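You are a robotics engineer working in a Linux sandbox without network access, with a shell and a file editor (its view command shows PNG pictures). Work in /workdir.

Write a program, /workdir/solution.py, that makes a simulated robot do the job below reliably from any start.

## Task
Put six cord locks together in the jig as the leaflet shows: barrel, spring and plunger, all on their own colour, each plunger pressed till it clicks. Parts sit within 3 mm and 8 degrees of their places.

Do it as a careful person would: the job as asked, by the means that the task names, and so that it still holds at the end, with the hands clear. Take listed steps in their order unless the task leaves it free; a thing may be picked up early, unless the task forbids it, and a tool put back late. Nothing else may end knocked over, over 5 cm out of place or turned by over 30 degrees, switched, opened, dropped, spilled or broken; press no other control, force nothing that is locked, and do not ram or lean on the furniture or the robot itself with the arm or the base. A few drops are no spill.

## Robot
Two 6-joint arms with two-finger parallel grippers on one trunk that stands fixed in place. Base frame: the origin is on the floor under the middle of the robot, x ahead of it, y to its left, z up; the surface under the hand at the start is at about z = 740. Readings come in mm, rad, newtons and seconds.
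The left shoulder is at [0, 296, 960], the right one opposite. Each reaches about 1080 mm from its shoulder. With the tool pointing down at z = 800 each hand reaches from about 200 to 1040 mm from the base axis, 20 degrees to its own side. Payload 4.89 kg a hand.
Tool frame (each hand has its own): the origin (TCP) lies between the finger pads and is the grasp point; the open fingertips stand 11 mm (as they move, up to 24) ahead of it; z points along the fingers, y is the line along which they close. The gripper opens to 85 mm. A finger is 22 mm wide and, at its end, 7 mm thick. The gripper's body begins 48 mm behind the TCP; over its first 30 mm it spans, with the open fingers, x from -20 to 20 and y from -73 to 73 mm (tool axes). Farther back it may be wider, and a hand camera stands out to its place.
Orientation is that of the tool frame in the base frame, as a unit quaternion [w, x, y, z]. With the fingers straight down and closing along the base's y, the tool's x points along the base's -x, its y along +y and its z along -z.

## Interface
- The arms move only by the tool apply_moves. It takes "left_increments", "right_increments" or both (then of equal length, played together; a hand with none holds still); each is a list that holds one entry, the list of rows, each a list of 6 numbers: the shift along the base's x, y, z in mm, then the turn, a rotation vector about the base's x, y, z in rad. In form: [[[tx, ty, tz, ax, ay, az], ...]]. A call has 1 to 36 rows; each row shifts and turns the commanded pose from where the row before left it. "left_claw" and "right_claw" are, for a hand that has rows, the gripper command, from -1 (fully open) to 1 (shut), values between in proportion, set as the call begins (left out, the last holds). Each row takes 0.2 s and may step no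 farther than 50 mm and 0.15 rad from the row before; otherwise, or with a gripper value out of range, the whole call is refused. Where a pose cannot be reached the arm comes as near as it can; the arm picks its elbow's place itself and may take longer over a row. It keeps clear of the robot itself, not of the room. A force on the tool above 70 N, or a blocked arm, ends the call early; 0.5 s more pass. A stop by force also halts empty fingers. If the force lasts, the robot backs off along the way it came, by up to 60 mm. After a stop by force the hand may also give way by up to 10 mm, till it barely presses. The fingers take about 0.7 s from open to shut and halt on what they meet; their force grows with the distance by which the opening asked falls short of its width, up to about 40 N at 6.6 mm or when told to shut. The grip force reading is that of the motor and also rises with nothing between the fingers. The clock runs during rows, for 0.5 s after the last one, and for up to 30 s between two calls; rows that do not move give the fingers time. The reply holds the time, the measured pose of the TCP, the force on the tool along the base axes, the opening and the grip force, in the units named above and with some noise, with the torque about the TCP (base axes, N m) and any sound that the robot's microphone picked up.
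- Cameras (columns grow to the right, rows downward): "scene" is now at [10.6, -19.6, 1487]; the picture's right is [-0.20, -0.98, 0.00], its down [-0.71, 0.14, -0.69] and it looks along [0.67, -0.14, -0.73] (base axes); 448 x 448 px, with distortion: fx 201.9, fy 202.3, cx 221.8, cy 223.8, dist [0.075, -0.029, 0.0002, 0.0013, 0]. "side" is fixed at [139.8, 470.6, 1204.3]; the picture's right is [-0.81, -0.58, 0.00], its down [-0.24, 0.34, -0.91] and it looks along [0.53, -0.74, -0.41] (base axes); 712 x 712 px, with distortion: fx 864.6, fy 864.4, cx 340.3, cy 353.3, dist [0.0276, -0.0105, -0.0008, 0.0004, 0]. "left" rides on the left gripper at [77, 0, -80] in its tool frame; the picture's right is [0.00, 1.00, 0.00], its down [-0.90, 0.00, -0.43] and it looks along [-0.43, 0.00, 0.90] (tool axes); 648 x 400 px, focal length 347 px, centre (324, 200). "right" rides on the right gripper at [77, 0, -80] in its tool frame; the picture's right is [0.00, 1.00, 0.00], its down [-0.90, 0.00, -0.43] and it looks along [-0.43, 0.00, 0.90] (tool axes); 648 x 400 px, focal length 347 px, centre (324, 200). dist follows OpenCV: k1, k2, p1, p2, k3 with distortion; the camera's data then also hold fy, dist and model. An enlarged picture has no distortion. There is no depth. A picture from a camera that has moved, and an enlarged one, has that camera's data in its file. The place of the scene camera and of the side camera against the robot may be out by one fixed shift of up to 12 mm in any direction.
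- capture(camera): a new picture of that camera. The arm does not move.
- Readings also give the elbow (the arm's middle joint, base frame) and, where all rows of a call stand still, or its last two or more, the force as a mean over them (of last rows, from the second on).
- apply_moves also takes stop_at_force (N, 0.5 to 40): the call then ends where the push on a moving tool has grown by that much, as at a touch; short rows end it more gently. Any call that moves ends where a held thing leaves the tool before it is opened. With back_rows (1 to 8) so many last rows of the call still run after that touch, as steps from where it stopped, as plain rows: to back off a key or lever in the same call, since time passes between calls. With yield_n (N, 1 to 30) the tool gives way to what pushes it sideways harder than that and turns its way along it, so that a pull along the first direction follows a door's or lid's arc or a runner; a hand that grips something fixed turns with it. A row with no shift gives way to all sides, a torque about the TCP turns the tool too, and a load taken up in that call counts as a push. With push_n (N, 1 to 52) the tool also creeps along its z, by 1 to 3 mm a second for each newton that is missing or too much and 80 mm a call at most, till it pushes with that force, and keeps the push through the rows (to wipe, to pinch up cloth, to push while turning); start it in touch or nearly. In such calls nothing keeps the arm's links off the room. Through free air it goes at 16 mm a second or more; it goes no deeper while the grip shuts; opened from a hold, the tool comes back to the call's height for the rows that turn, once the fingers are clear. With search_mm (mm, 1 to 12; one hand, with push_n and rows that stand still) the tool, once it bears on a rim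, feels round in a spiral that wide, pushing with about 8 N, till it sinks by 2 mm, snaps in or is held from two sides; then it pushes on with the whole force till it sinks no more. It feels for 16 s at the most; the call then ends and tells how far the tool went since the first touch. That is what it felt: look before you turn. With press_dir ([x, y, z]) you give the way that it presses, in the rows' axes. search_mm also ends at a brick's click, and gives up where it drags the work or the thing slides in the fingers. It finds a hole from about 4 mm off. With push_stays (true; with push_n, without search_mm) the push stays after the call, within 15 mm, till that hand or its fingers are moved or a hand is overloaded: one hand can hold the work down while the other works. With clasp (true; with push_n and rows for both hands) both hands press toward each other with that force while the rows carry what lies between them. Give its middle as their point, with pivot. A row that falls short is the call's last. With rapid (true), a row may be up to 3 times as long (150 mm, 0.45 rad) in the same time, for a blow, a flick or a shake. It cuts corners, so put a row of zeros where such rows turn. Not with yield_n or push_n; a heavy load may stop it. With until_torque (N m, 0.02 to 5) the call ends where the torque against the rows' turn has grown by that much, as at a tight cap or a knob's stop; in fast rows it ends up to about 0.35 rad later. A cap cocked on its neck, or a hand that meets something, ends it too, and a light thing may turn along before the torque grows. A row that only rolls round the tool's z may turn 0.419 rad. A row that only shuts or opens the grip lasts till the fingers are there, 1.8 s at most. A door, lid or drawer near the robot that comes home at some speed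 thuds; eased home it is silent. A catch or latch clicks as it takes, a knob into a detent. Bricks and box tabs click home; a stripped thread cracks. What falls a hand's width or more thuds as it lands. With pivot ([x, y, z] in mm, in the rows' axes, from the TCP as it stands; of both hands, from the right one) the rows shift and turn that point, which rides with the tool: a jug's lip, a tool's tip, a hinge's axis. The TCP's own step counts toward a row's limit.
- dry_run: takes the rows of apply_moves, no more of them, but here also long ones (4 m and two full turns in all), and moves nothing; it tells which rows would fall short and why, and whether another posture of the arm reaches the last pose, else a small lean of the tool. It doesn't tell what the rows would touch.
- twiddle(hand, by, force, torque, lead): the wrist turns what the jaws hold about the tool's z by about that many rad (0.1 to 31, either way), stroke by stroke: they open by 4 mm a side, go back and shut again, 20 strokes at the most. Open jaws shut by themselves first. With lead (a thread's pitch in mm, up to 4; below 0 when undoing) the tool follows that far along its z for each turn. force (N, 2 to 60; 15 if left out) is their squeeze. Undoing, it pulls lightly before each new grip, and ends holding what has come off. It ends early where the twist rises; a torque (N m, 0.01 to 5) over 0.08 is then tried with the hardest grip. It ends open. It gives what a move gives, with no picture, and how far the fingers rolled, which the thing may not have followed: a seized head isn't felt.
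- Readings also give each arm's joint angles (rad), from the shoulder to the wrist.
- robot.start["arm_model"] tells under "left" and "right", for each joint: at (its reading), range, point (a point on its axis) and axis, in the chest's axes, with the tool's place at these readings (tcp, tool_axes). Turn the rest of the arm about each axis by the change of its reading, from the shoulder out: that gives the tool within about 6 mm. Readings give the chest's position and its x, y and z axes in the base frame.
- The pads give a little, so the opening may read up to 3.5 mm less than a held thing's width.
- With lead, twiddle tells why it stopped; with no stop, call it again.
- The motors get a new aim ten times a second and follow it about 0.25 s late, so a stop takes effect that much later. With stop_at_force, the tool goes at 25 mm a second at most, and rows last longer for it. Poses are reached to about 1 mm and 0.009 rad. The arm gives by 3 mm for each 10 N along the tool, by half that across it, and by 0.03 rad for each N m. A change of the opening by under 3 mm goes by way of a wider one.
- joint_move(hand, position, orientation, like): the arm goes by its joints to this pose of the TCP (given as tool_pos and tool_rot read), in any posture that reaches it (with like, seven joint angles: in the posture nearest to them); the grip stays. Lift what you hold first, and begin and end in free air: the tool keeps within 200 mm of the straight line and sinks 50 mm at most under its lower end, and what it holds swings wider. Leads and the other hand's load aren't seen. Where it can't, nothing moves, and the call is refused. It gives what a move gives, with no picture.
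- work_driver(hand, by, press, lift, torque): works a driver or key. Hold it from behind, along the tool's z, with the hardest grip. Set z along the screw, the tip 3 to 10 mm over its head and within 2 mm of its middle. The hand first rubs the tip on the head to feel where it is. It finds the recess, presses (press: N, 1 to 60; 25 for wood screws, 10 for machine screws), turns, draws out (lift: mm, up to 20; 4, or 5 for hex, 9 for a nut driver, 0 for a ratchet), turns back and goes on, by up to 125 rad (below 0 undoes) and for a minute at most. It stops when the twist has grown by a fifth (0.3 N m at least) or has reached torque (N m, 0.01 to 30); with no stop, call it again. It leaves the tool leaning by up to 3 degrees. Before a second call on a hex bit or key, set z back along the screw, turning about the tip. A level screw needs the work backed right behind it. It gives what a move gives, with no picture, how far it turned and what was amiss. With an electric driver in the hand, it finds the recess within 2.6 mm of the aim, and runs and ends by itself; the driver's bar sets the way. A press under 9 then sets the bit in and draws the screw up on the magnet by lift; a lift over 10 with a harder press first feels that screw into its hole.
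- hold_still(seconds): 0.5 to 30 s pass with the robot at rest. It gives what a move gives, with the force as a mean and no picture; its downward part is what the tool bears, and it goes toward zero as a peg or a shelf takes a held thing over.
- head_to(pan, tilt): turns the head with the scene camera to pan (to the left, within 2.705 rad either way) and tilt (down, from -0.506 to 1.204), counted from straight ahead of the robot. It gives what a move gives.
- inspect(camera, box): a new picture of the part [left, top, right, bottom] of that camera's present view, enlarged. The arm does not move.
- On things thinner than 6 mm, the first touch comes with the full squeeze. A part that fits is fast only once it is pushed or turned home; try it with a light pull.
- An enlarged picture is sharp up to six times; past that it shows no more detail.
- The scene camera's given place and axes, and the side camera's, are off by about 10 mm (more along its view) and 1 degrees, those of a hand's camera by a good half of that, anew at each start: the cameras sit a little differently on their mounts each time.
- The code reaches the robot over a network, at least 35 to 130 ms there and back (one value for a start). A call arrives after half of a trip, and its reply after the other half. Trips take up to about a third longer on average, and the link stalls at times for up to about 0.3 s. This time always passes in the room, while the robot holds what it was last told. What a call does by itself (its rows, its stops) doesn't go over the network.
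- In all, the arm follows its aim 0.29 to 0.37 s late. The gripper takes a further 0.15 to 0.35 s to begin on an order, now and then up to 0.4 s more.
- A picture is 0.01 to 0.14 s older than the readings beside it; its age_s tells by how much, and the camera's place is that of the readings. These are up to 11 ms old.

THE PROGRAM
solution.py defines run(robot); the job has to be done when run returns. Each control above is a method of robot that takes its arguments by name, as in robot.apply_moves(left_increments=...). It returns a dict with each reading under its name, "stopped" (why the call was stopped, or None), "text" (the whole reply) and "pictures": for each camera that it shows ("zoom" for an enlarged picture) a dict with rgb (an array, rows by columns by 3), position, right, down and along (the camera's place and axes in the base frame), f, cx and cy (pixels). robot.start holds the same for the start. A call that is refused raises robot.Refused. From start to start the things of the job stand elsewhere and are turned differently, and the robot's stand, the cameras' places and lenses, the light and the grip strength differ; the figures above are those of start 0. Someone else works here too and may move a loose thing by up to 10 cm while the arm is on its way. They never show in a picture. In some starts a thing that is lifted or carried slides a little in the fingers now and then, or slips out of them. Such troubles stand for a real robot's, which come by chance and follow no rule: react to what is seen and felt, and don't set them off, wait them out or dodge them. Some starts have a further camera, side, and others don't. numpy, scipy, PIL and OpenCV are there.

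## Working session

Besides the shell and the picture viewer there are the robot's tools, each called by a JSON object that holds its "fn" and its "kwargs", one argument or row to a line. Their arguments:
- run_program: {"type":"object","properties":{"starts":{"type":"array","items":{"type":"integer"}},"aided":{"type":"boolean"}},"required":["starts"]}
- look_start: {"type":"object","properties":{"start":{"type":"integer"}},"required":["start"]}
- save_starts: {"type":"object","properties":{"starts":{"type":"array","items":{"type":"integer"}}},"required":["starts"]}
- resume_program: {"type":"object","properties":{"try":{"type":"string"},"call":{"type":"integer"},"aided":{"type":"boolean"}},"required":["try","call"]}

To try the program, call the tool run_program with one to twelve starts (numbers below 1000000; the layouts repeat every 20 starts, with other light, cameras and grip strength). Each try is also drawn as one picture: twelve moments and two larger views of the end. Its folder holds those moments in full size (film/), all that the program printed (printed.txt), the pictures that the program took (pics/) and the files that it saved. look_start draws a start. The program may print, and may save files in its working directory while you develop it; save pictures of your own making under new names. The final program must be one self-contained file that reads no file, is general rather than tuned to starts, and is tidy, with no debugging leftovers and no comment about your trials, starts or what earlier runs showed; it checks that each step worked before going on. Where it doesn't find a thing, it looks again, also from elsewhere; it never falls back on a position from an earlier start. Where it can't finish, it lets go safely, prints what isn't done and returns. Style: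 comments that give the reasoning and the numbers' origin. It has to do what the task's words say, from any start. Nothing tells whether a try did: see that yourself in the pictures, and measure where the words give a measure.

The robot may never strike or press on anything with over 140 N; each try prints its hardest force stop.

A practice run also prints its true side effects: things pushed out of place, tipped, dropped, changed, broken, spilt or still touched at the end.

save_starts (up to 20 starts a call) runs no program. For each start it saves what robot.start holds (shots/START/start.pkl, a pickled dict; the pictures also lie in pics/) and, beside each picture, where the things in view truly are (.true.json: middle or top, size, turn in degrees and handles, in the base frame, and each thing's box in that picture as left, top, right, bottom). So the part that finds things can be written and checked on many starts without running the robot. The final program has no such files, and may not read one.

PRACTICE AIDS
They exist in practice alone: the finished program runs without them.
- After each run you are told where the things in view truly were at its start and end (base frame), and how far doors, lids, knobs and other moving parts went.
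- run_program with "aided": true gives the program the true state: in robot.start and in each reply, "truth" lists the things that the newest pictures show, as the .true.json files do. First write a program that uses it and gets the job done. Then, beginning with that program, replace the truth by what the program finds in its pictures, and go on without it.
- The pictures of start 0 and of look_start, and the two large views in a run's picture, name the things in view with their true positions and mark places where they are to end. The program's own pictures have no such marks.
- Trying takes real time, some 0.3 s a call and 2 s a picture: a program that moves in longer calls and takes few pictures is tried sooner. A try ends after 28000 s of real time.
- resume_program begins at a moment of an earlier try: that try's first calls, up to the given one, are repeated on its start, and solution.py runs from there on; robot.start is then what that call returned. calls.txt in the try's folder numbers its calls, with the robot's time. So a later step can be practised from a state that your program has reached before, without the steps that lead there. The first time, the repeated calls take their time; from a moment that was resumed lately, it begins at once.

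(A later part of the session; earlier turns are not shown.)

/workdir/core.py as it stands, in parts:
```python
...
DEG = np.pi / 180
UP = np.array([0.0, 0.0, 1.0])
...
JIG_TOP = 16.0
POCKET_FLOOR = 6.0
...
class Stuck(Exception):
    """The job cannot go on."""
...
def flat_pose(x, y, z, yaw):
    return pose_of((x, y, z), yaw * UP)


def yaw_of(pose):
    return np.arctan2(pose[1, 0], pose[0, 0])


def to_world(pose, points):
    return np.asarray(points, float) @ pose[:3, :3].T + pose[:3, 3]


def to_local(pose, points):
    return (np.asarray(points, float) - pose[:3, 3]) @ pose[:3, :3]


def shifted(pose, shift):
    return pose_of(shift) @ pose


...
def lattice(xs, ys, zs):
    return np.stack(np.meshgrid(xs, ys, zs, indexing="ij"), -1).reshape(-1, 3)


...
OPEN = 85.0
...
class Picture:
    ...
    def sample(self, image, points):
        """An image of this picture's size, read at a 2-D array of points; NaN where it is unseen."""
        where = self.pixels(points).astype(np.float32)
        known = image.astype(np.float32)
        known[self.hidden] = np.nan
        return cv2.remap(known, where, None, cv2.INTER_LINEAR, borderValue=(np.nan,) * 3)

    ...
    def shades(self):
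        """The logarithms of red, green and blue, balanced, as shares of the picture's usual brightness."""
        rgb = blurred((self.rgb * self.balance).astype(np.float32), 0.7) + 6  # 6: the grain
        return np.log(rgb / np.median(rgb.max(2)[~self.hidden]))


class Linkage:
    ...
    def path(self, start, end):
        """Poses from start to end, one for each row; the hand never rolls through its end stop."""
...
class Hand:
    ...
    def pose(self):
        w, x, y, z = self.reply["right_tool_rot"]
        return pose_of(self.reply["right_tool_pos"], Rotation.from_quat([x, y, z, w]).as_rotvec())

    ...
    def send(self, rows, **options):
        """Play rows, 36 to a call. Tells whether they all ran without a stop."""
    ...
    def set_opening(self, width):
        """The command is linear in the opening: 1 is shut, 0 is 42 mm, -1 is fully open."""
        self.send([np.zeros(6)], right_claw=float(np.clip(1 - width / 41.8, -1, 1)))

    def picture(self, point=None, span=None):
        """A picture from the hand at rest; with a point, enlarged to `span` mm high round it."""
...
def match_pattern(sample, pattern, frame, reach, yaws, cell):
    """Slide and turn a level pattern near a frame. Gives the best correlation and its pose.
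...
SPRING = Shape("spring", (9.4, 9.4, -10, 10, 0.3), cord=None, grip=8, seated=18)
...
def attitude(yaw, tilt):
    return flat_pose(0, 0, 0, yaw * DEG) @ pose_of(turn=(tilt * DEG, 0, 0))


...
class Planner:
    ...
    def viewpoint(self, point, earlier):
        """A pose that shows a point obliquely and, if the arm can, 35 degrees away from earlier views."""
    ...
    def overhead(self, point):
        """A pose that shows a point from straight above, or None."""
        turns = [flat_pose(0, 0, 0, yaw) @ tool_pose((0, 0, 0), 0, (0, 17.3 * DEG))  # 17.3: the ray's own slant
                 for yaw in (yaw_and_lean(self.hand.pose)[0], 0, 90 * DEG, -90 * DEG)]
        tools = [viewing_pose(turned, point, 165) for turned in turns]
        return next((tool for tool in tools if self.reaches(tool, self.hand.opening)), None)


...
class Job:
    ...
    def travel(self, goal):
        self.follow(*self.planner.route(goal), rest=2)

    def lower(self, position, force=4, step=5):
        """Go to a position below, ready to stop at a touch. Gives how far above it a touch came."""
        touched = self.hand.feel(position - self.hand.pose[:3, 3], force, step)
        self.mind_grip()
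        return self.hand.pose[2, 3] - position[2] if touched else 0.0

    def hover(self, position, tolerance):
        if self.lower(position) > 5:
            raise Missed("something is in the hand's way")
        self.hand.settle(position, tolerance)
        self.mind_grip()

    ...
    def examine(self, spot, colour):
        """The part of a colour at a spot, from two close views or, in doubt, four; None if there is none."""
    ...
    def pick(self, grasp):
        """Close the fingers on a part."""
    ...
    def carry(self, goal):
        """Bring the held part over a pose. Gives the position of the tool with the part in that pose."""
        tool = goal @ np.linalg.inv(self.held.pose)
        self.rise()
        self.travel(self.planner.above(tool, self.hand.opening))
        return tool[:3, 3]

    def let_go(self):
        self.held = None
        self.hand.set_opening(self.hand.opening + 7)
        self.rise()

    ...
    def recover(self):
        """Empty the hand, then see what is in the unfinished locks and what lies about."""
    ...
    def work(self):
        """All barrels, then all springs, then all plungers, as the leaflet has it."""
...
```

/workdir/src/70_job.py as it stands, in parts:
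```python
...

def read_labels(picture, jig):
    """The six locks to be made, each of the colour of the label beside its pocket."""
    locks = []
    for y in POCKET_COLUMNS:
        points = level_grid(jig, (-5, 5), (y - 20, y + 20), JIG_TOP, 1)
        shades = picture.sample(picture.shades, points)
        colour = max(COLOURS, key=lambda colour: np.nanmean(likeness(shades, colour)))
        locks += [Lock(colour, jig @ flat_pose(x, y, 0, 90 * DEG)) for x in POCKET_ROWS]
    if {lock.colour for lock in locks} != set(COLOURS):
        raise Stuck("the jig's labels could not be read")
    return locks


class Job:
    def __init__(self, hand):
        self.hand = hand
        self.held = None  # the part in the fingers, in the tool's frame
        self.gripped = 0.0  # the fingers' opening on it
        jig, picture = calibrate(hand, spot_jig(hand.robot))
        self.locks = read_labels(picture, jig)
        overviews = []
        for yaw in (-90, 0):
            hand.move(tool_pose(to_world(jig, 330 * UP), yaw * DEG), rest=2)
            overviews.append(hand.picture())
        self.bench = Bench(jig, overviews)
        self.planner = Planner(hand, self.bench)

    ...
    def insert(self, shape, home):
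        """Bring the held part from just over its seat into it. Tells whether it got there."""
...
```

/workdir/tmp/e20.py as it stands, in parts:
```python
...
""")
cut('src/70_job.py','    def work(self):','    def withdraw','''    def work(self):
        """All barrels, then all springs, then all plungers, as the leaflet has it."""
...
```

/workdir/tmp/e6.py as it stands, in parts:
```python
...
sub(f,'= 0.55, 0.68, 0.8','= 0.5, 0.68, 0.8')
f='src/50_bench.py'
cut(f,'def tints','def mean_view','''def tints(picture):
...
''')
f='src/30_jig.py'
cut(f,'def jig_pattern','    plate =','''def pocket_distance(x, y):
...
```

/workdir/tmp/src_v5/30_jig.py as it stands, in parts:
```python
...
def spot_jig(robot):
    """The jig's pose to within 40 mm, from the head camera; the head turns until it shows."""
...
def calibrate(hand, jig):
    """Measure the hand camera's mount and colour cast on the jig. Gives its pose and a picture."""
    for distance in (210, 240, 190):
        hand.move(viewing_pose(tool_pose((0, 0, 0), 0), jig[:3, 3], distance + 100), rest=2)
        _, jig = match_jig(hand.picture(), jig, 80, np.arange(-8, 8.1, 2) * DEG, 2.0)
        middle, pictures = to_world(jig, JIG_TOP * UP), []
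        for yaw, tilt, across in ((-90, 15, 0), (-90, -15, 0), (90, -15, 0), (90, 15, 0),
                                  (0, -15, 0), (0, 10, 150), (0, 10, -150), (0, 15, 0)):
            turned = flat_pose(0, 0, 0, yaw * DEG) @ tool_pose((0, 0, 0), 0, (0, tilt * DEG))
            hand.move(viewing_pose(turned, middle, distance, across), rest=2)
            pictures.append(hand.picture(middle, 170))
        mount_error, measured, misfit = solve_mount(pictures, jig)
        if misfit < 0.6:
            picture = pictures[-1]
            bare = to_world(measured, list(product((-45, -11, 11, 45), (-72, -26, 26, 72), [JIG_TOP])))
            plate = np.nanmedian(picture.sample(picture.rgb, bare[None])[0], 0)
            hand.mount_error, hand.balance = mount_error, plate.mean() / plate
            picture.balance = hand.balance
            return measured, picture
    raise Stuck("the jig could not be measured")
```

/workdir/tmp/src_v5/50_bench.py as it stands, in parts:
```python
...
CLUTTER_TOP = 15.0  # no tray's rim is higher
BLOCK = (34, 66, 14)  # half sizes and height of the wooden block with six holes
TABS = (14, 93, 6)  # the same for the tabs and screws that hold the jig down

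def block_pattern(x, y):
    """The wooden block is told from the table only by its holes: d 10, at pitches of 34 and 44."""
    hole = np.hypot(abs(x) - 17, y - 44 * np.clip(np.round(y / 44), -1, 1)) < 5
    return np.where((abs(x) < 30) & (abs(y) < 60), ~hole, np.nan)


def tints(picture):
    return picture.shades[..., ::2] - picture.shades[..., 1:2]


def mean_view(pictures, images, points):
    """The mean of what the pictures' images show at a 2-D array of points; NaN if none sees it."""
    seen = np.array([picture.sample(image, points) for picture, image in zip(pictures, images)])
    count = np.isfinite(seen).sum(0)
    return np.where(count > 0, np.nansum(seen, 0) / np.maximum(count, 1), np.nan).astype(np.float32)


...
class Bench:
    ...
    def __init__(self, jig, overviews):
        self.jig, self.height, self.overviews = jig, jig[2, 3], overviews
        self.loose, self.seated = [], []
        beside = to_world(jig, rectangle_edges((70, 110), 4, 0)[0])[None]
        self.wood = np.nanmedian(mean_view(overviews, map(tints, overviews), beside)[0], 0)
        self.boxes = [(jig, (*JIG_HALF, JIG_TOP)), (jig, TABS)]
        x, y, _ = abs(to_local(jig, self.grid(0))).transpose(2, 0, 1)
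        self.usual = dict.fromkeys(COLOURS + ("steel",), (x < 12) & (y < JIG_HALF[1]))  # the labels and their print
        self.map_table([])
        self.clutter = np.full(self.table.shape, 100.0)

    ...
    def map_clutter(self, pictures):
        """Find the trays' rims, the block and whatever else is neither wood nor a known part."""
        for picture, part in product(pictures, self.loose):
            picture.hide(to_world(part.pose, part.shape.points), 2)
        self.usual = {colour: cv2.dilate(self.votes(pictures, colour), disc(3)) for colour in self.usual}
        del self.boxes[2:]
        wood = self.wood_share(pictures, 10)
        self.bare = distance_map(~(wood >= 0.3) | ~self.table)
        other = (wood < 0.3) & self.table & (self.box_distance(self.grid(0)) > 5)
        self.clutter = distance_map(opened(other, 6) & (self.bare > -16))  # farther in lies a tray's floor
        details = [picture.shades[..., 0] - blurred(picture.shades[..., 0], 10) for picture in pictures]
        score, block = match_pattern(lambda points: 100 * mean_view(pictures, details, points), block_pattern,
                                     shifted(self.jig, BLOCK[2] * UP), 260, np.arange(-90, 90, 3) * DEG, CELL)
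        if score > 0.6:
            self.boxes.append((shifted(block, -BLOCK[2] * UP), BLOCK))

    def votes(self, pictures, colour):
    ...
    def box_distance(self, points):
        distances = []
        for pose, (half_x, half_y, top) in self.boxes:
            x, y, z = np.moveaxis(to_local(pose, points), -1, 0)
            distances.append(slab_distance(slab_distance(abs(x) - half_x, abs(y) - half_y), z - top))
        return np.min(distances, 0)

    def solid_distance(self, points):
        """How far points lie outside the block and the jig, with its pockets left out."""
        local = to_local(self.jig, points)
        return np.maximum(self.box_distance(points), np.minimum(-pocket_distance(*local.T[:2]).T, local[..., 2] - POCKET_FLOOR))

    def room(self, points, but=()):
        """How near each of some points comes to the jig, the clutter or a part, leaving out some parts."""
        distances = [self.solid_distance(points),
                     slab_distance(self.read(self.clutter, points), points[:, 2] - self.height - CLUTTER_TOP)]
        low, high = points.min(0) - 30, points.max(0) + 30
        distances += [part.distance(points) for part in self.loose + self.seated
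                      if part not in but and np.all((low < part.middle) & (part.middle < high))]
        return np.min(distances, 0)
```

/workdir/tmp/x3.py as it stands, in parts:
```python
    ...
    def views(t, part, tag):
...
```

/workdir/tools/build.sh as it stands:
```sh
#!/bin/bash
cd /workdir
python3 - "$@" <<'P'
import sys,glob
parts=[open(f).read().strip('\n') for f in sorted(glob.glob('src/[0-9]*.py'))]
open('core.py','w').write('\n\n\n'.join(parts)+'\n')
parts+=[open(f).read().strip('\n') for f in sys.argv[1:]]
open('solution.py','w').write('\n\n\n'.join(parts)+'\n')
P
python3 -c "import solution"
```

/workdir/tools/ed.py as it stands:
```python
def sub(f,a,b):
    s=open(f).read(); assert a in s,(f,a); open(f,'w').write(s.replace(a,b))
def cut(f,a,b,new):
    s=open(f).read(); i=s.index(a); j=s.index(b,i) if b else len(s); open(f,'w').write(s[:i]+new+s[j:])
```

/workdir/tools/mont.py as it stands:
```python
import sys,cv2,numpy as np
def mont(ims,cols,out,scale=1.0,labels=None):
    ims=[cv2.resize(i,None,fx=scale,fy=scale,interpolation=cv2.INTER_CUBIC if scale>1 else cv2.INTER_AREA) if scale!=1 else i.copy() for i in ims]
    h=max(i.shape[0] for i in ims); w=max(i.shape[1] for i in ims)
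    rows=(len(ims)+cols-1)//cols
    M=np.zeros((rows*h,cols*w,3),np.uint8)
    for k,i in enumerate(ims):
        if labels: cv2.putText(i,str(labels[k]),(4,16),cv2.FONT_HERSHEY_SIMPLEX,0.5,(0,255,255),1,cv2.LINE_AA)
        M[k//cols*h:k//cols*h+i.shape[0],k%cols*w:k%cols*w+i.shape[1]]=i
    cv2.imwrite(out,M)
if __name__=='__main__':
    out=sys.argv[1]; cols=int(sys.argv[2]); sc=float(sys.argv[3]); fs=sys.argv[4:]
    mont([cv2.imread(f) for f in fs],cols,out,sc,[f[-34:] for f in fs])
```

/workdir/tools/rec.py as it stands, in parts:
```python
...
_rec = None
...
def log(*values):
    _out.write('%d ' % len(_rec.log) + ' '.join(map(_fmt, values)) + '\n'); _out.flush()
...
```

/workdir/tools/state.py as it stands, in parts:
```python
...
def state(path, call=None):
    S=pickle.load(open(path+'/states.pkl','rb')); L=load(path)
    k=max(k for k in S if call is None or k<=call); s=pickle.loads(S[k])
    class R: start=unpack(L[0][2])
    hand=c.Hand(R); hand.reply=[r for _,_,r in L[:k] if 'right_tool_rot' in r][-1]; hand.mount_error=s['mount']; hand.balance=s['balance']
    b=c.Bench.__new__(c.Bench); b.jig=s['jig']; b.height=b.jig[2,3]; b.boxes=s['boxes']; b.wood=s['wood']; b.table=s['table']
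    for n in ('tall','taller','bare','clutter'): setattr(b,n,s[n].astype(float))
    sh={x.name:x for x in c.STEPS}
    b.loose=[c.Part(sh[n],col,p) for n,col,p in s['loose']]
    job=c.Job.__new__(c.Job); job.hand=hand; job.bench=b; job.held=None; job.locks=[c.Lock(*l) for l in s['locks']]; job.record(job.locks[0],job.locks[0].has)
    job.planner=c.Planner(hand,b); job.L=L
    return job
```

```bash
cd /workdir; ls runs/027_start200 runs/027_start200/film; cat runs/027_start200/printed.txt | tail -3; cat tools/logs.py; ls tools tmp | head -100 | tr '\n' ' '
```

```text
runs/027_start200:
calls.txt
dev.txt
film
film.png
log.pkl
pics
printed.txt
solution.py
states.pkl

runs/027_start200/film:
00_0s.png
01_38s.png
02_61s.png
03_98s.png
04_144s.png
05_192s.png
06_281s.png
07_355s.png
08_496s.png
09_677s.png
10_752s.png
11_864s.png
542 All six cord locks are put together.
import pickle,sys,glob,cv2,numpy as np
sys.path.insert(0,'/workdir'); sys.path.insert(0,'/workdir/tools')
from mont import mont
import core
np.set_printoptions(precision=2,suppress=True,linewidth=200)
def unpack(r):
    r=dict(r)
    if r.get('pictures'): r['pictures']={k:dict(p,rgb=cv2.imdecode(p['rgb'],1)) for k,p in r['pictures'].items()}
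    return r
def load(path): return pickle.load(open(path+'/log.pkl','rb'))
def bgr(P): return cv2.cvtColor(P.rgb,cv2.COLOR_RGB2BGR)
class Set:
    """collected pictures"""
        L=load(path); s.start=L[0][2]; s.pics={}; s.truth={}; s.path=path
        for i,(n,a,r) in enumerate(L):
            if n!='note': continue
            if a[0]=='cal': s.jig,s.mount=a[1:3]; continue
            rep=unpack(L[i-1][2]); P=core.Picture(list(rep['pictures'].values())[0])
            P.tool,P.opening=a[1],a[2]; P.nominal=P.tool@core.CAMERA; P.remount(s.mount); P.hide_fingers(P.tool,P.opening); P.args=a[3:]
            s.pics.setdefault(a[0],[]).append(P)
            for t in rep.get('truth',[]):
                if t['name'] in ('lock barrel','barrel spring','oval plunger'): s.truth[tuple(t['centre'])]=t
        P=s.pics['over'][1]
        plate=np.median(P.sample(P.rgb,core.to_world(s.jig,np.array([(u,v,16) for u in(-45,-12,12,45) for v in(-72,-26,26,72)],float))[None])[0],0)
        for L in s.pics.values():
            for P in L: P.balance=plate.mean()/plate
def draw(P,part,im=None,col=(0,255,0)):
    im=bgr(P) if im is None else im
    for p in P.pixels(core.to_world(part.pose,part.outline(P)[0])): cv2.circle(im,tuple(int(round(v)) for v in p),1,col,-1)
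    return im
def exams(paths):
    for path in paths:
        for e in pickle.load(open(path+'/exam.pkl','rb')):
            Ps=[]
            for d in e['pics']:
                P=core.Picture.__new__(core.Picture); P.__dict__.update(d); P.rgb=cv2.imdecode(d['rgb'],1); P.hidden=np.unpackbits(d['hidden']).reshape(P.rgb.shape[:2])>0; Ps.append(P)
            yield dict(e,pics=Ps)
def crop(P,point,half=22,size=200,im=None):
    c=P.pixels(point); r=half*P.scale(point); k=size/2/r
    return cv2.warpAffine(bgr(P) if im is None else im,np.array([[k,0,size/2-k*c[0]],[0,k,size/2-k*c[1]]]),(size,size),flags=cv2.INTER_CUBIC)
tmp: a.png b1.png b1.py b2.py ba1.py c1.py c2.pkl c2.py c3.py c4.py c5.py c6.py c7.py coil.py coil2.py collect.py core_v3.py d1.py d13.py e1.py e2.py e20.py e21.py e3.py e4.py e5.py e6.py e7.py f1.py f2.py fit1.py fit2.py fit3.py grab.py handm.py inh.py jigs.pkl l1.py look.py m.png m0.npy m0b.npy m1.png m2.png o.png o1.txt o2.txt p1.py p1_0.pkl p1_33.pkl p1_65.pkl p1_69.pkl p1_a.pkl p2.npy p2.py p3.py p3_d.pkl p3_s.pkl p3_x.pkl p4.py p5.py p6.py p7.py p8.py p9.py pl1.py pl2.py pl3.py pl4.py play.py q1.py q2.py s1.py sheet.png slide.15.txt slide.4.txt slide.py slide.txt solution_v4.py src_v1 src_v2 src_v3 src_v4 src_v5 stats.py sv1.py sv2.py t1.py t2.py t3.py t30.py t4.py t5.py t6.py t7.py tr.py v1.py v2.py v3.py 
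```

View /workdir/runs/027_start209/film.png

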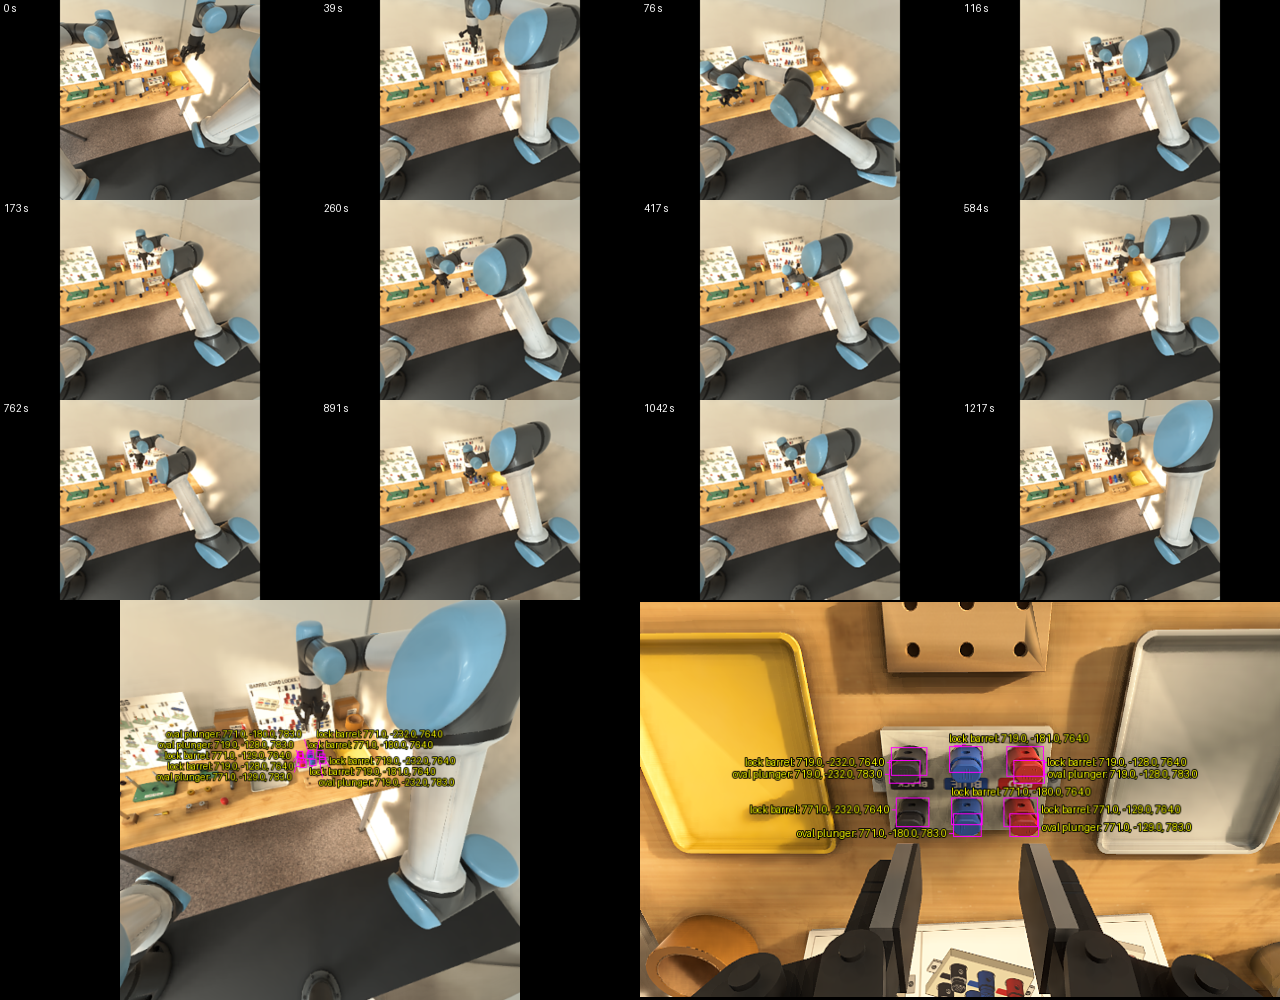

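```bash
cd /workdir; cat > tools/ends.py <<'E'
import sys,glob,cv2,numpy as np
ims=[]
for d in sorted(glob.glob('runs/%s_start*'%sys.argv[1])):
    im=cv2.imread(d+'/film.png'); c=im[700:860,860:1070]
    c=cv2.resize(c,None,fx=1.5,fy=1.5,interpolation=cv2.INTER_CUBIC); cv2.putText(c,d.split('start')[1],(4,18),0,0.6,(255,255,255),2); ims.append(c)
while len(ims)%4: ims.append(ims[0]*0)
cv2.imwrite('tmp/ends.png',np.vstack([np.hstack(ims[i:i+4]) for i in range(0,len(ims),4)]))
E
python3 tools/ends.py 027; for d in runs/027_*; do echo $d $(grep -c "insert True.*snap" $d/dev.txt) $(grep -c "insert False" $d/dev.txt) $(grep -c "HEARD\|STOP" $d/dev.txt) $(grep -c "scoop " $d/dev.txt) $(grep -c "uncover" $d/dev.txt) $(grep -c "stock" $d/dev.txt) $(grep -c "examine.*None" $d/dev.txt); done
```

```text
runs/027_start200 6 0 0 0 0 1 8
runs/027_start201 6 0 0 0 0 2 6
runs/027_start202 6 0 0 0 0 1 7
runs/027_start203 6 0 0 0 1 1 2
runs/027_start204 6 0 0 0 0 2 12
runs/027_start205 6 0 0 0 0 1 2
runs/027_start206 6 0 0 0 0 1 9
runs/027_start207 6 0 0 0 0 1 3
runs/027_start208 6 0 0 0 0 1 2
runs/027_start209 6 0 1 3 0 1 7
runs/027_start210 6 0 0 0 0 1 7
runs/027_start211 6 0 0 0 0 1 6
```

View /workdir/tmp/ends.png

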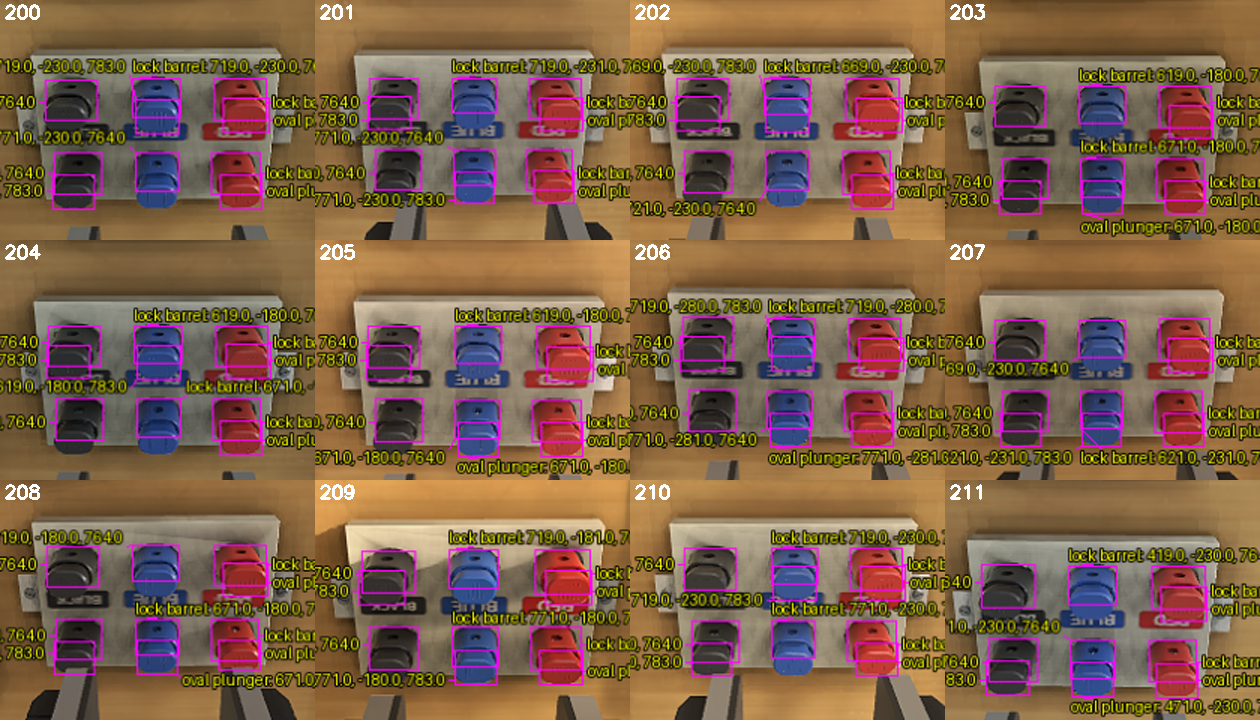

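```bash
cd /workdir; grep -n -A3 "HEARD\|STOP\|scoop " runs/027_start209/dev.txt | cut -c1-190; grep -B7 -A4 "uncover" runs/027_start203/dev.txt | cut -c1-190
```

```text
28:151 scoop steel spring [772.6 -231.2 750.6] t90 y-154.1 [763.9 -225.7 783.5]
29:158 STOP stopped in row 14 (right hand): the held thing left the tool; the commanded pose is now the measured one
30-167 examine steel [764.7 -206.1 760.6] -> None 0.40
31-171 examine steel [772.6 -231.2 750.6] -> steel spring [770.5 -233.4 750.4] t89 y-137.6 1.27
32-171   scooped
33:171 scoop steel spring [718.8 -230.8 750.4] t90 y-134.0 [725.5 -238.5 783.5]
34-188 examine steel [724.7 -206.1 760.6] -> steel spring [730.4 -210.6 760.3] t89 y134.0 0.92
35-188   scooped
36-188 pick steel spring [730.4 -210.6 760.3] t89 y134.0 lean [39.6 38.2] hold [19.5 0.0 17.0] 9.40 23.40 to steel spring [844.7 -270.1 749.6] t0 y134.0
--
40:207 scoop steel spring [770.5 -233.4 750.4] t89 y-137.6 [763.9 -225.7 783.5]
41-228   4 views steel spring [759.3 -201.4 760.2] t91 y-138.6 0.86
42-228 examine steel [764.7 -206.1 760.6] -> steel spring [759.3 -201.4 760.2] t91 y-138.6 0.89
43-228   scooped
367 pick steel spring [745.2 -189.7 750.1] t0 y-159.0 lean [0.0 -0.0] hold [0.0 0.0 24.7] 9.40 23.40 to steel spring [670.9 -128.1 786.1] t0 y-165.0
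370   confirm steel spring [745.2 -189.7 750.1] t0 y-159.0 -> [0.1 0.2 0.0] 1.21
373   held [0.6 0.0 25.0] 9.60
380   slide 0.00
388   insert True [0.3 -0.4 -3.0] [0.1 0.1 0.2] 9.60 
392   confirm red barrel [670.9 -128.1 764.1] t0 y90.0 -> [0.2 0.6 0.0] 1.09
392   into something 0.00
402   uncover False
404   confirm red barrel [670.9 -128.1 764.1] t0 y90.0 -> [0.6 -0.1 0.0] 1.08
404   into spring 0.00
404 pick black plunger [694.2 -276.4 754.1] t0 y148.5 lean [0.0 -0.0] hold [0.0 -0.0 29.7] 17.00 31.00 to black plunger [619.0 -232.1 783.1] t0 y90.0
407   confirm black plunger [694.2 -276.4 754.1] t0 y148.5 -> [0.0 0.2 0.0] 0.76
```

```bash
cd /workdir
cat > tmp/x6.py <<'E'
_work = Job.work
def _setup(self):
    self.recover()
    bench, hand = self.bench, self.hand
    block = bench.boxes[2][0]
    tool = self.planner.overhead(to_world(block, 14*UP)); self.travel(shifted(tool, 30*UP))
    P = hand.picture()
    score, top = match_pattern(lambda pts: 100*P.sample(P.shades[...,0], pts), block_pattern, shifted(block,14*UP), 6, np.arange(-4,4.1,.5)*DEG, 0.3)
    log('BLOCK', block[:3,3], top[:3,3], yaw_of(top)/DEG, score)
    springs = [p for p in bench.loose if p.shape is SPRING and p.tilt < .1]
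    for (x,y), spring in zip([(17,0),(-17,44),(-17,0),(0,-22)], springs):
        goals = [shifted(top @ flat_pose(x,y,0,0), 12*UP) @ attitude(yaw,0) for yaw in range(0,360,15)]
        grasp = self.planner.grasp(spring, goals, exact=True)
        self.pick(grasp); home = self.carry(grasp.goal); self.hover(home, 0.45)
        short = self.lower(home - 13*UP, force=2.5, step=1)
        if short > 8 and x:
            hand.robot.apply_moves(right_increments=[[[0.]*6]*2], push_n=4, search_mm=2)
            hand.send([np.zeros(6)])
        log('PLACED', x, y, short, hand.pose[:3,3]-home)
        self.let_go()
    hand.set_opening(OPEN)
    self.travel(self.planner.viewpoint(top[:3,3], [])); hand.picture(top[:3,3], 130)
    for t in _rec.log[-1][2].get('truth', []):
        if 'spring' in t['name']: log('TRUE', str(t)[:150])
    bench.loose = []
    bench.usual['steel'] = bench.usual['red']
    global _CAP; _CAP = len(_rec.log) + 260
    _work(self)
Job.work = _setup
E
tools/build.sh tools/rec.py tmp/x6.py
```

```text
(no output)
```

{"fn": "run_program", "kwargs": {
  "starts": [2],
  "aided": true
}}

```text
start 2: the program ran to its end; ended at 927 s after 489 calls; force stops 0; side effects: none; picture: runs/028_start2/film.png
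truly, at the start (base frame, mm): lock barrel middle [799.0, -39.0, 758.0], turned -105.0 degrees; barrel spring middle [754.0, -339.0, 750.0], turned 45.0 degrees; lock barrel middle [492.0, -92.0, 758.0], turned 168.0 degrees; barrel spring middle [787.0, -127.0, 750.0], turned -40.0 degrees; lock barrel middle [573.0, -108.0, 758.0], turned 177.0 degrees; barrel spring middle [471.0, -190.0, 750.0], turned -100.0 degrees; lock barrel middle [834.0, 82.0, 758.0], turned 70.0 degrees; barrel spring middle [495.0, -395.0, 750.0], turned 115.0 degrees; lock barrel middle [780.0, 69.0, 758.0], turned 31.0 degrees; barrel spring middle [577.0, -324.0, 750.0], turned -27.0 degrees; lock barrel middle [723.0, -11.0, 762.0], turned 156.0 degrees; barrel spring middle [616.0, -138.0, 750.0], turned 133.0 degrees; oval plunger middle [804.0, -223.0, 754.0], turned -165.0 degrees; oval plunger middle [699.0, -340.0, 754.0], turned 93.0 degrees; oval plunger middle [642.0, -334.0, 754.0], turned 170.0 degrees; oval plunger middle [499.0, -334.0, 754.0], turned -43.0 degrees
truly, at the end (base frame, mm): lock barrel middle [799.0, -39.0, 758.0], turned -105.0 degrees; barrel spring middle [577.0, -229.0, 759.0], turned 46.0 degrees; lock barrel middle [492.0, -92.0, 758.0], turned 168.0 degrees; barrel spring middle [787.0, -127.0, 750.0], turned -40.0 degrees; lock barrel middle [573.0, -108.0, 758.0], turned 177.0 degrees; barrel spring middle [543.0, -185.0, 759.0], turned -97.0 degrees; lock barrel middle [834.0, 82.0, 758.0], turned 70.0 degrees; barrel spring middle [495.0, -395.0, 750.0], turned 115.0 degrees; lock barrel middle [780.0, 69.0, 758.0], turned 31.0 degrees; barrel spring middle [560.0, -254.0, 766.0], turned -30.0 degrees; lock barrel middle [723.0, -11.0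, 762.0], turned 156.0 degrees; barrel spring middle [543.0, -229.0, 759.0], turned 136.0 degrees; oval plunger middle [804.0, -223.0, 754.0], turned -165.0 degrees; oval plunger middle [699.0, -340.0, 754.0], turned 93.0 degrees; oval plunger middle [642.0, -334.0, 754.0], turned 170.0 degrees; oval plunger middle [499.0, -334.0, 754.0], turned -43.0 degrees
CRASH RuntimeError('dev cap on calls')
```

```bash
cd /workdir; ls runs | tail -2; grep -n "BLOCK\|PLACED\|TRUE\|stock\|PRINT" runs/028_start2/dev.txt | cut -c1-200; awk '/TRUE/{f=1} f' runs/028_start2/dev.txt | grep "examine steel" | head -24 | cut -c1-150
```

```text
027_start211
028_start2
27:151 stock [] 18 boxes 3
28:153 BLOCK [558.8 -230.2 740.2] [559.4 -229.9 754.2] 0.01 0.93
32:170 PLACED 17 0 6.10 [1.4 -0.4 -6.9]
36:189 PLACED -17 44 6.10 [-0.7 -0.9 -6.9]
40:205 PLACED -17 0 12.40 [1.2 1.1 -6.8]
44:224 PLACED 0 -22 13.30 [0.3 -0.7 0.3]
45:229 TRUE {'name': 'barrel spring', 'centre': [577.0, -229.0, 759.0], 'size': [10.0, 9.0, 20.0], 'yaw': 46.0, 'tilt': 0, 'foot_top_z': [749.0, 769.0]}
46:229 TRUE {'name': 'barrel spring', 'centre': [787.0, -127.0, 750.0], 'size': [10.0, 9.0, 20.0], 'yaw': -40.0, 'tilt': 0, 'foot_top_z': [740.0, 760.0]}
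47:229 TRUE {'name': 'barrel spring', 'centre': [543.0, -185.0, 759.0], 'size': [10.0, 9.0, 20.0], 'yaw': -97.0, 'tilt': 0, 'foot_top_z': [749.0, 769.0]}
48:229 TRUE {'name': 'barrel spring', 'centre': [495.0, -395.0, 750.0], 'size': [10.0, 9.0, 20.0], 'yaw': 115.0, 'tilt': 0, 'foot_top_z': [740.0, 760.0]}
49:229 TRUE {'name': 'barrel spring', 'centre': [560.0, -254.0, 766.0], 'size': [10.0, 9.0, 20.0], 'yaw': -30.0, 'tilt': 0, 'foot_top_z': [756.0, 776.0]}
50:229 TRUE {'name': 'barrel spring', 'centre': [543.0, -229.0, 759.0], 'size': [10.0, 9.0, 20.0], 'yaw': 136.0, 'tilt': 0, 'foot_top_z': [749.0, 769.0]}
116:    self.take_stock()
120:  File "solution.py", line 1354, in take_stock
315 examine steel [694.8 -224.2 754.2] -> None 0.69
319 examine steel [694.8 -236.2 754.2] -> None 0.47
323 examine steel [694.8 -274.2 754.2] -> None 0.51
327 examine steel [694.8 -178.2 754.2] -> None 0.44
331 examine steel [542.8 -228.2 754.2] -> None 1.19
335 examine steel [576.8 -228.2 754.2] -> None 1.21
339 examine steel [542.8 -184.2 754.2] -> None 1.16
343 examine steel [558.8 -254.2 754.2] -> steel spring [559.6 -253.5 766.6] t0 y150.0 1.22
347 examine steel [494.9 -394.2 754.2] -> steel spring [494.9 -394.9 750.2] t0 y-63.0 1.28
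351 examine steel [786.8 -126.2 754.2] -> steel spring [787.0 -127.3 750.2] t0 y135.0 1.19
360 examine steel [630.7 261.8 754.2] -> None 0.76
365 examine steel [852.8 -288.1 754.2] -> None 0.33
369 examine steel [860.9 -418.1 754.2] -> None 0.37
377 examine steel [692.8 -140.2 754.2] -> None 0.66
381 examine steel [622.7 171.8 754.2] -> None 0.46
385 examine steel [614.7 163.8 754.2] -> None 0.48
389 examine steel [850.8 -160.1 754.2] -> None 0.38
398 examine steel [828.7 85.8 754.2] -> None 0.54
406 examine steel [844.7 79.8 754.2] -> None 0.56
410 examine steel [852.8 -128.1 754.2] -> None 0.45
439 examine steel [852.7 79.9 754.2] -> None 0.36
443 examine steel [690.8 -288.2 754.2] -> None 0.43
447 examine steel [542.8 -184.2 754.2] -> None 1.17
451 examine steel [694.8 -176.2 754.2] -> None 0.42
```

```bash
cd /workdir; cat > tmp/e22.py <<'E'
import sys; sys.path.insert(0,'tools')
from ed import *
f='src/50_bench.py'
sub(f,'BLOCK = (34, 66, 14)','BLOCK = (34, 66, 16)')
cut(f,'def block_pattern','def tints','''def hole_distance(x, y):
    """How far places on the block lie outside the nearest hole: 10 wide, at pitches of 34 and 44."""
    return np.hypot(abs(x) - 17, y - 44 * np.clip(np.round(y / 44), -1, 1)) - 5


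def block_pattern(x, y):
    """The wooden block is told from the table only by its holes."""
    return np.where((abs(x) < 30) & (abs(y) < 60), hole_distance(x, y) > 0, np.nan)


''')
sub(f,"""(jig, TABS)]
""","""(jig, TABS)]
        self.hollows = [(jig, pocket_distance)]
""")
sub(f,"del self.boxes[2:]","del self.boxes[2:], self.hollows[1:]")
sub(f,"""            self.boxes.append((shifted(block, -BLOCK[2] * UP), BLOCK))
""","""            block = shifted(block, -BLOCK[2] * UP)
            self.boxes.append((block, BLOCK))
            self.hollows.append((block, hole_distance))
""")
cut(f,'    def solid_distance','    def room','''    def solid_distance(self, points):
        """How far points lie outside the jig and the block, with their pockets and holes left out."""
        distance = self.box_distance(points)
        for pose, hollow in self.hollows:  # the holes are about as deep as the pockets
            x, y, z = np.moveaxis(to_local(pose, points), -1, 0)
            distance = np.maximum(distance, np.minimum(-hollow(x, y), z - POCKET_FLOOR))
        return distance

''')
f='src/30_jig.py'
sub(f,"Gives its pose and a picture.","Gives its pose and the pictures.")
cut(f,"            picture = pictures[-1]","    raise Stuck(\"the jig could not be measured\")",'''            bare = to_world(measured, lattice((-45, -11, 11, 45), (-72, -26, 26, 72), JIG_TOP))[None]
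            plate = np.nanmedian(pictures[-1].sample(pictures[-1].rgb, bare)[0], 0)
            hand.mount_error, hand.balance = mount_error, plate.mean() / plate
            for picture in pictures:
                picture.balance = hand.balance
            return measured, pictures
''')
f='src/70_job.py'
sub(f,"def read_labels(picture, jig):","def read_labels(pictures, jig):")
sub(f,"shades = picture.sample(picture.shades, points)","shades = mean_view(pictures, [picture.shades for picture in pictures], points)")
sub(f,"""        jig, picture = calibrate(hand, spot_jig(hand.robot))
        self.locks = read_labels(picture, jig)""","""        jig, pictures = calibrate(hand, spot_jig(hand.robot))
        self.locks = read_labels(pictures, jig)""")
sub('tools/state.py',"b.wood=s['wood'];","b.hollows=[(b.jig,c.pocket_distance)]+[(p,c.hole_distance) for p,_ in b.boxes[2:]]; b.wood=s['wood'];")
sub('tmp/x6.py',"_CAP = len(_rec.log) + 260","_CAP = len(_rec.log) + 800")
E
python3 tmp/e22.py; tools/build.sh tools/rec.py tmp/x6.py; sed -n 1,40p tools/checks.py
```

```text
from logs import *
import re
def picture_at(L,i,mount,balance):
    """Picture of call i (1-based as in dev.txt)"""
    class R:
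        start=unpack(L[0][2])
        def inspect(s,**k): return unpack(L[i-1][2])
        capture=inspect
    h=core.Hand(R()); h.mount_error=mount; h.balance=balance
    j=i-2
    while 'right_tool_pos' not in L[j][2]: j-=1
    h.reply=L[j][2]
    return h.picture(None if L[i-1][0]=='capture' else h.pose[:3,3],50)
def checks(path):
    L=load(path); S={k:pickle.loads(v) for k,v in pickle.load(open(path+'/states.pkl','rb')).items()}
    for line in open(path+'/dev.txt'):
        m=re.match(r'(\d+)   confirm (\w+) barrel \[(\S+) (\S+) 76[34]\.\d\] t0 y(89|9[01])',line)
        if m:
            i=int(m[1]); ks=[k for k in S if k>=i]; s=S[min(ks)] if ks else S[max(S)]
            lock=min((core.Lock(*l) for l in s['locks']),key=lambda l:np.hypot(l.pocket[0,3]-float(m[3]),l.pocket[1,3]-float(m[4])))
            if not ks and path[-2:]!='13' : lock.has=-1
            yield i,lock,picture_at(L,i,s['mount'],s['balance'])
def examined(path):
    """(call, colour, spot, pictures, truth near) for each examine of a run with dev.txt"""
    L=load(path); s=pickle.loads(list(pickle.load(open(path+'/states.pkl','rb')).values())[0])
    for line in open(path+'/dev.txt'):
        m=re.match(r'(\d+) examine (\w+) \[(\S+) (\S+) (\S+)\] -> (.*)',line)
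        if m:
            i=int(m[1]); idx=[j for j in range(i,i-8,-1) if L[j-1][0]=='inspect'][:2][::-1]; spot=np.array([float(m[k]) for k in (3,4,5)])
            T=[t for j in range(i-4,min(i+2,len(L))) for t in L[j][2].get('truth',[]) if np.hypot(*(np.array(t['centre'])-spot)[:2])<15]
            yield dict(call=i,colour=m[2],spot=spot,pics=[picture_at(L,j,s['mount'],s['balance']) for j in idx],truth=T[0] if T else None,result=m[6],path=path)
```

{"fn": "run_program", "kwargs": {
  "starts": [2,7],
  "aided": true
}}

```text
start 2: the program ran to its end; ended at 1205 s after 751 calls; force stops 0; side effects: none; picture: runs/029_start2/film.png
truly, at the start (base frame, mm): lock barrel middle [799.0, -39.0, 758.0], turned -105.0 degrees; barrel spring middle [754.0, -339.0, 750.0], turned 45.0 degrees; lock barrel middle [492.0, -92.0, 758.0], turned 168.0 degrees; barrel spring middle [787.0, -127.0, 750.0], turned -40.0 degrees; lock barrel middle [573.0, -108.0, 758.0], turned 177.0 degrees; barrel spring middle [471.0, -190.0, 750.0], turned -100.0 degrees; lock barrel middle [834.0, 82.0, 758.0], turned 70.0 degrees; barrel spring middle [495.0, -395.0, 750.0], turned 115.0 degrees; lock barrel middle [780.0, 69.0, 758.0], turned 31.0 degrees; barrel spring middle [577.0, -324.0, 750.0], turned -27.0 degrees; lock barrel middle [723.0, -11.0, 762.0], turned 156.0 degrees; barrel spring middle [616.0, -138.0, 750.0], turned 133.0 degrees; oval plunger middle [804.0, -223.0, 754.0], turned -165.0 degrees; oval plunger middle [699.0, -340.0, 754.0], turned 93.0 degrees; oval plunger middle [642.0, -334.0, 754.0], turned 170.0 degrees; oval plunger middle [499.0, -334.0, 754.0], turned -43.0 degrees
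truly, at the end (base frame, mm): lock barrel middle [669.0, -178.0, 764.0], turned -90.0 degrees; barrel spring middle [721.0, -283.0, 758.0], turned 41.0 degrees; lock barrel middle [669.0, -231.0, 764.0], turned 89.0 degrees; barrel spring middle [669.0, -231.0, 758.0], turned -13.0 degrees; lock barrel middle [668.0, -282.0, 764.0], turned 90.0 degrees; barrel spring middle [669.0, -178.0, 758.0], turned -128.0 degrees; lock barrel middle [721.0, -179.0, 764.0], turned 90.0 degrees; barrel spring middle [721.0, -179.0, 758.0], turned 119.0 degrees; lock barrel middle [721.0, -231.0, 764.0], turned 90.0 degrees; barrel spring middle [668.0, -282.0, 758.0], turned -49.0 degrees; lock barrel middle [721.0, -282.0, 764.0], turned 91.0 degrees; barrel spring middle [721.0, -231.0, 758.0], turned 154.0 degrees; oval plunger middle [669.0, -178.0, 783.0], turned -91.0 degrees; oval plunger middle [669.0, -231.0, 783.0], turned 89.0 degrees; oval plunger middle [668.0, -282.0, 783.0], turned 89.0 degrees; oval plunger middle [721.0, -179.0, 783.0], turned -90.0 degrees
752 All six cord locks are put together.

start 7: the program ran to its end; ended at 1154 s after 764 calls; force stops 0; side effects: none; picture: runs/029_start7/film.png
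truly, at the start (base frame, mm): lock barrel middle [706.0, -105.0, 758.0], turned 177.0 degrees; barrel spring middle [556.0, -314.0, 750.0], turned -75.0 degrees; lock barrel middle [435.0, -116.0, 758.0], turned -71.0 degrees; barrel spring middle [404.0, -165.0, 750.0], turned 143.0 degrees; lock barrel middle [504.0, -49.0, 762.0], turned 170.0 degrees; barrel spring middle [406.0, -51.0, 750.0], turned -39.0 degrees; lock barrel middle [415.0, 5.0, 758.0], turned -180.0 degrees; barrel spring middle [681.0, -146.0, 750.0], turned 6.0 degrees; lock barrel middle [650.0, 103.0, 758.0], turned -106.0 degrees; barrel spring middle [545.0, -129.0, 750.0], turned 160.0 degrees; lock barrel middle [494.0, 64.0, 762.0], turned -11.0 degrees; barrel spring middle [513.0, -129.0, 750.0], turned -46.0 degrees; oval plunger middle [699.0, -251.0, 754.0], turned -129.0 degrees; oval plunger middle [704.0, -493.0, 754.0], turned -27.0 degrees; oval plunger middle [419.0, -357.0, 754.0], turned 140.0 degrees; oval plunger middle [665.0, -338.0, 754.0], turned -35.0 degrees
truly, at the end (base frame, mm): lock barrel middle [569.0, -178.0, 764.0], turned 90.0 degrees; barrel spring middle [621.0, -230.0, 758.0], turned -63.0 degrees; lock barrel middle [569.0, -230.0, 764.0], turned -90.0 degrees; barrel spring middle [621.0, -179.0, 758.0], turned 128.0 degrees; lock barrel middle [569.0, -282.0, 764.0], turned 89.0 degrees; barrel spring middle [569.0, -281.0, 758.0], turned -58.0 degrees; lock barrel middle [621.0, -178.0, 764.0], turned -90.0 degrees; barrel spring middle [621.0, -281.0, 758.0], turned -13.0 degrees; lock barrel middle [621.0, -230.0, 764.0], turned -90.0 degrees; barrel spring middle [570.0, -231.0, 758.0], turned 169.0 degrees; lock barrel middle [621.0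, -282.0, 764.0], turned -90.0 degrees; barrel spring middle [569.0, -177.0, 758.0], turned -59.0 degrees; oval plunger middle [569.0, -178.0, 783.0], turned -90.0 degrees; oval plunger middle [621.0, -230.0, 783.0], turned -90.0 degrees; oval plunger middle [621.0, -282.0, 783.0], turned 91.0 degrees; oval plunger middle [621.0, -178.0, 783.0], turned -88.0 degrees
765 All six cord locks are put together.
```

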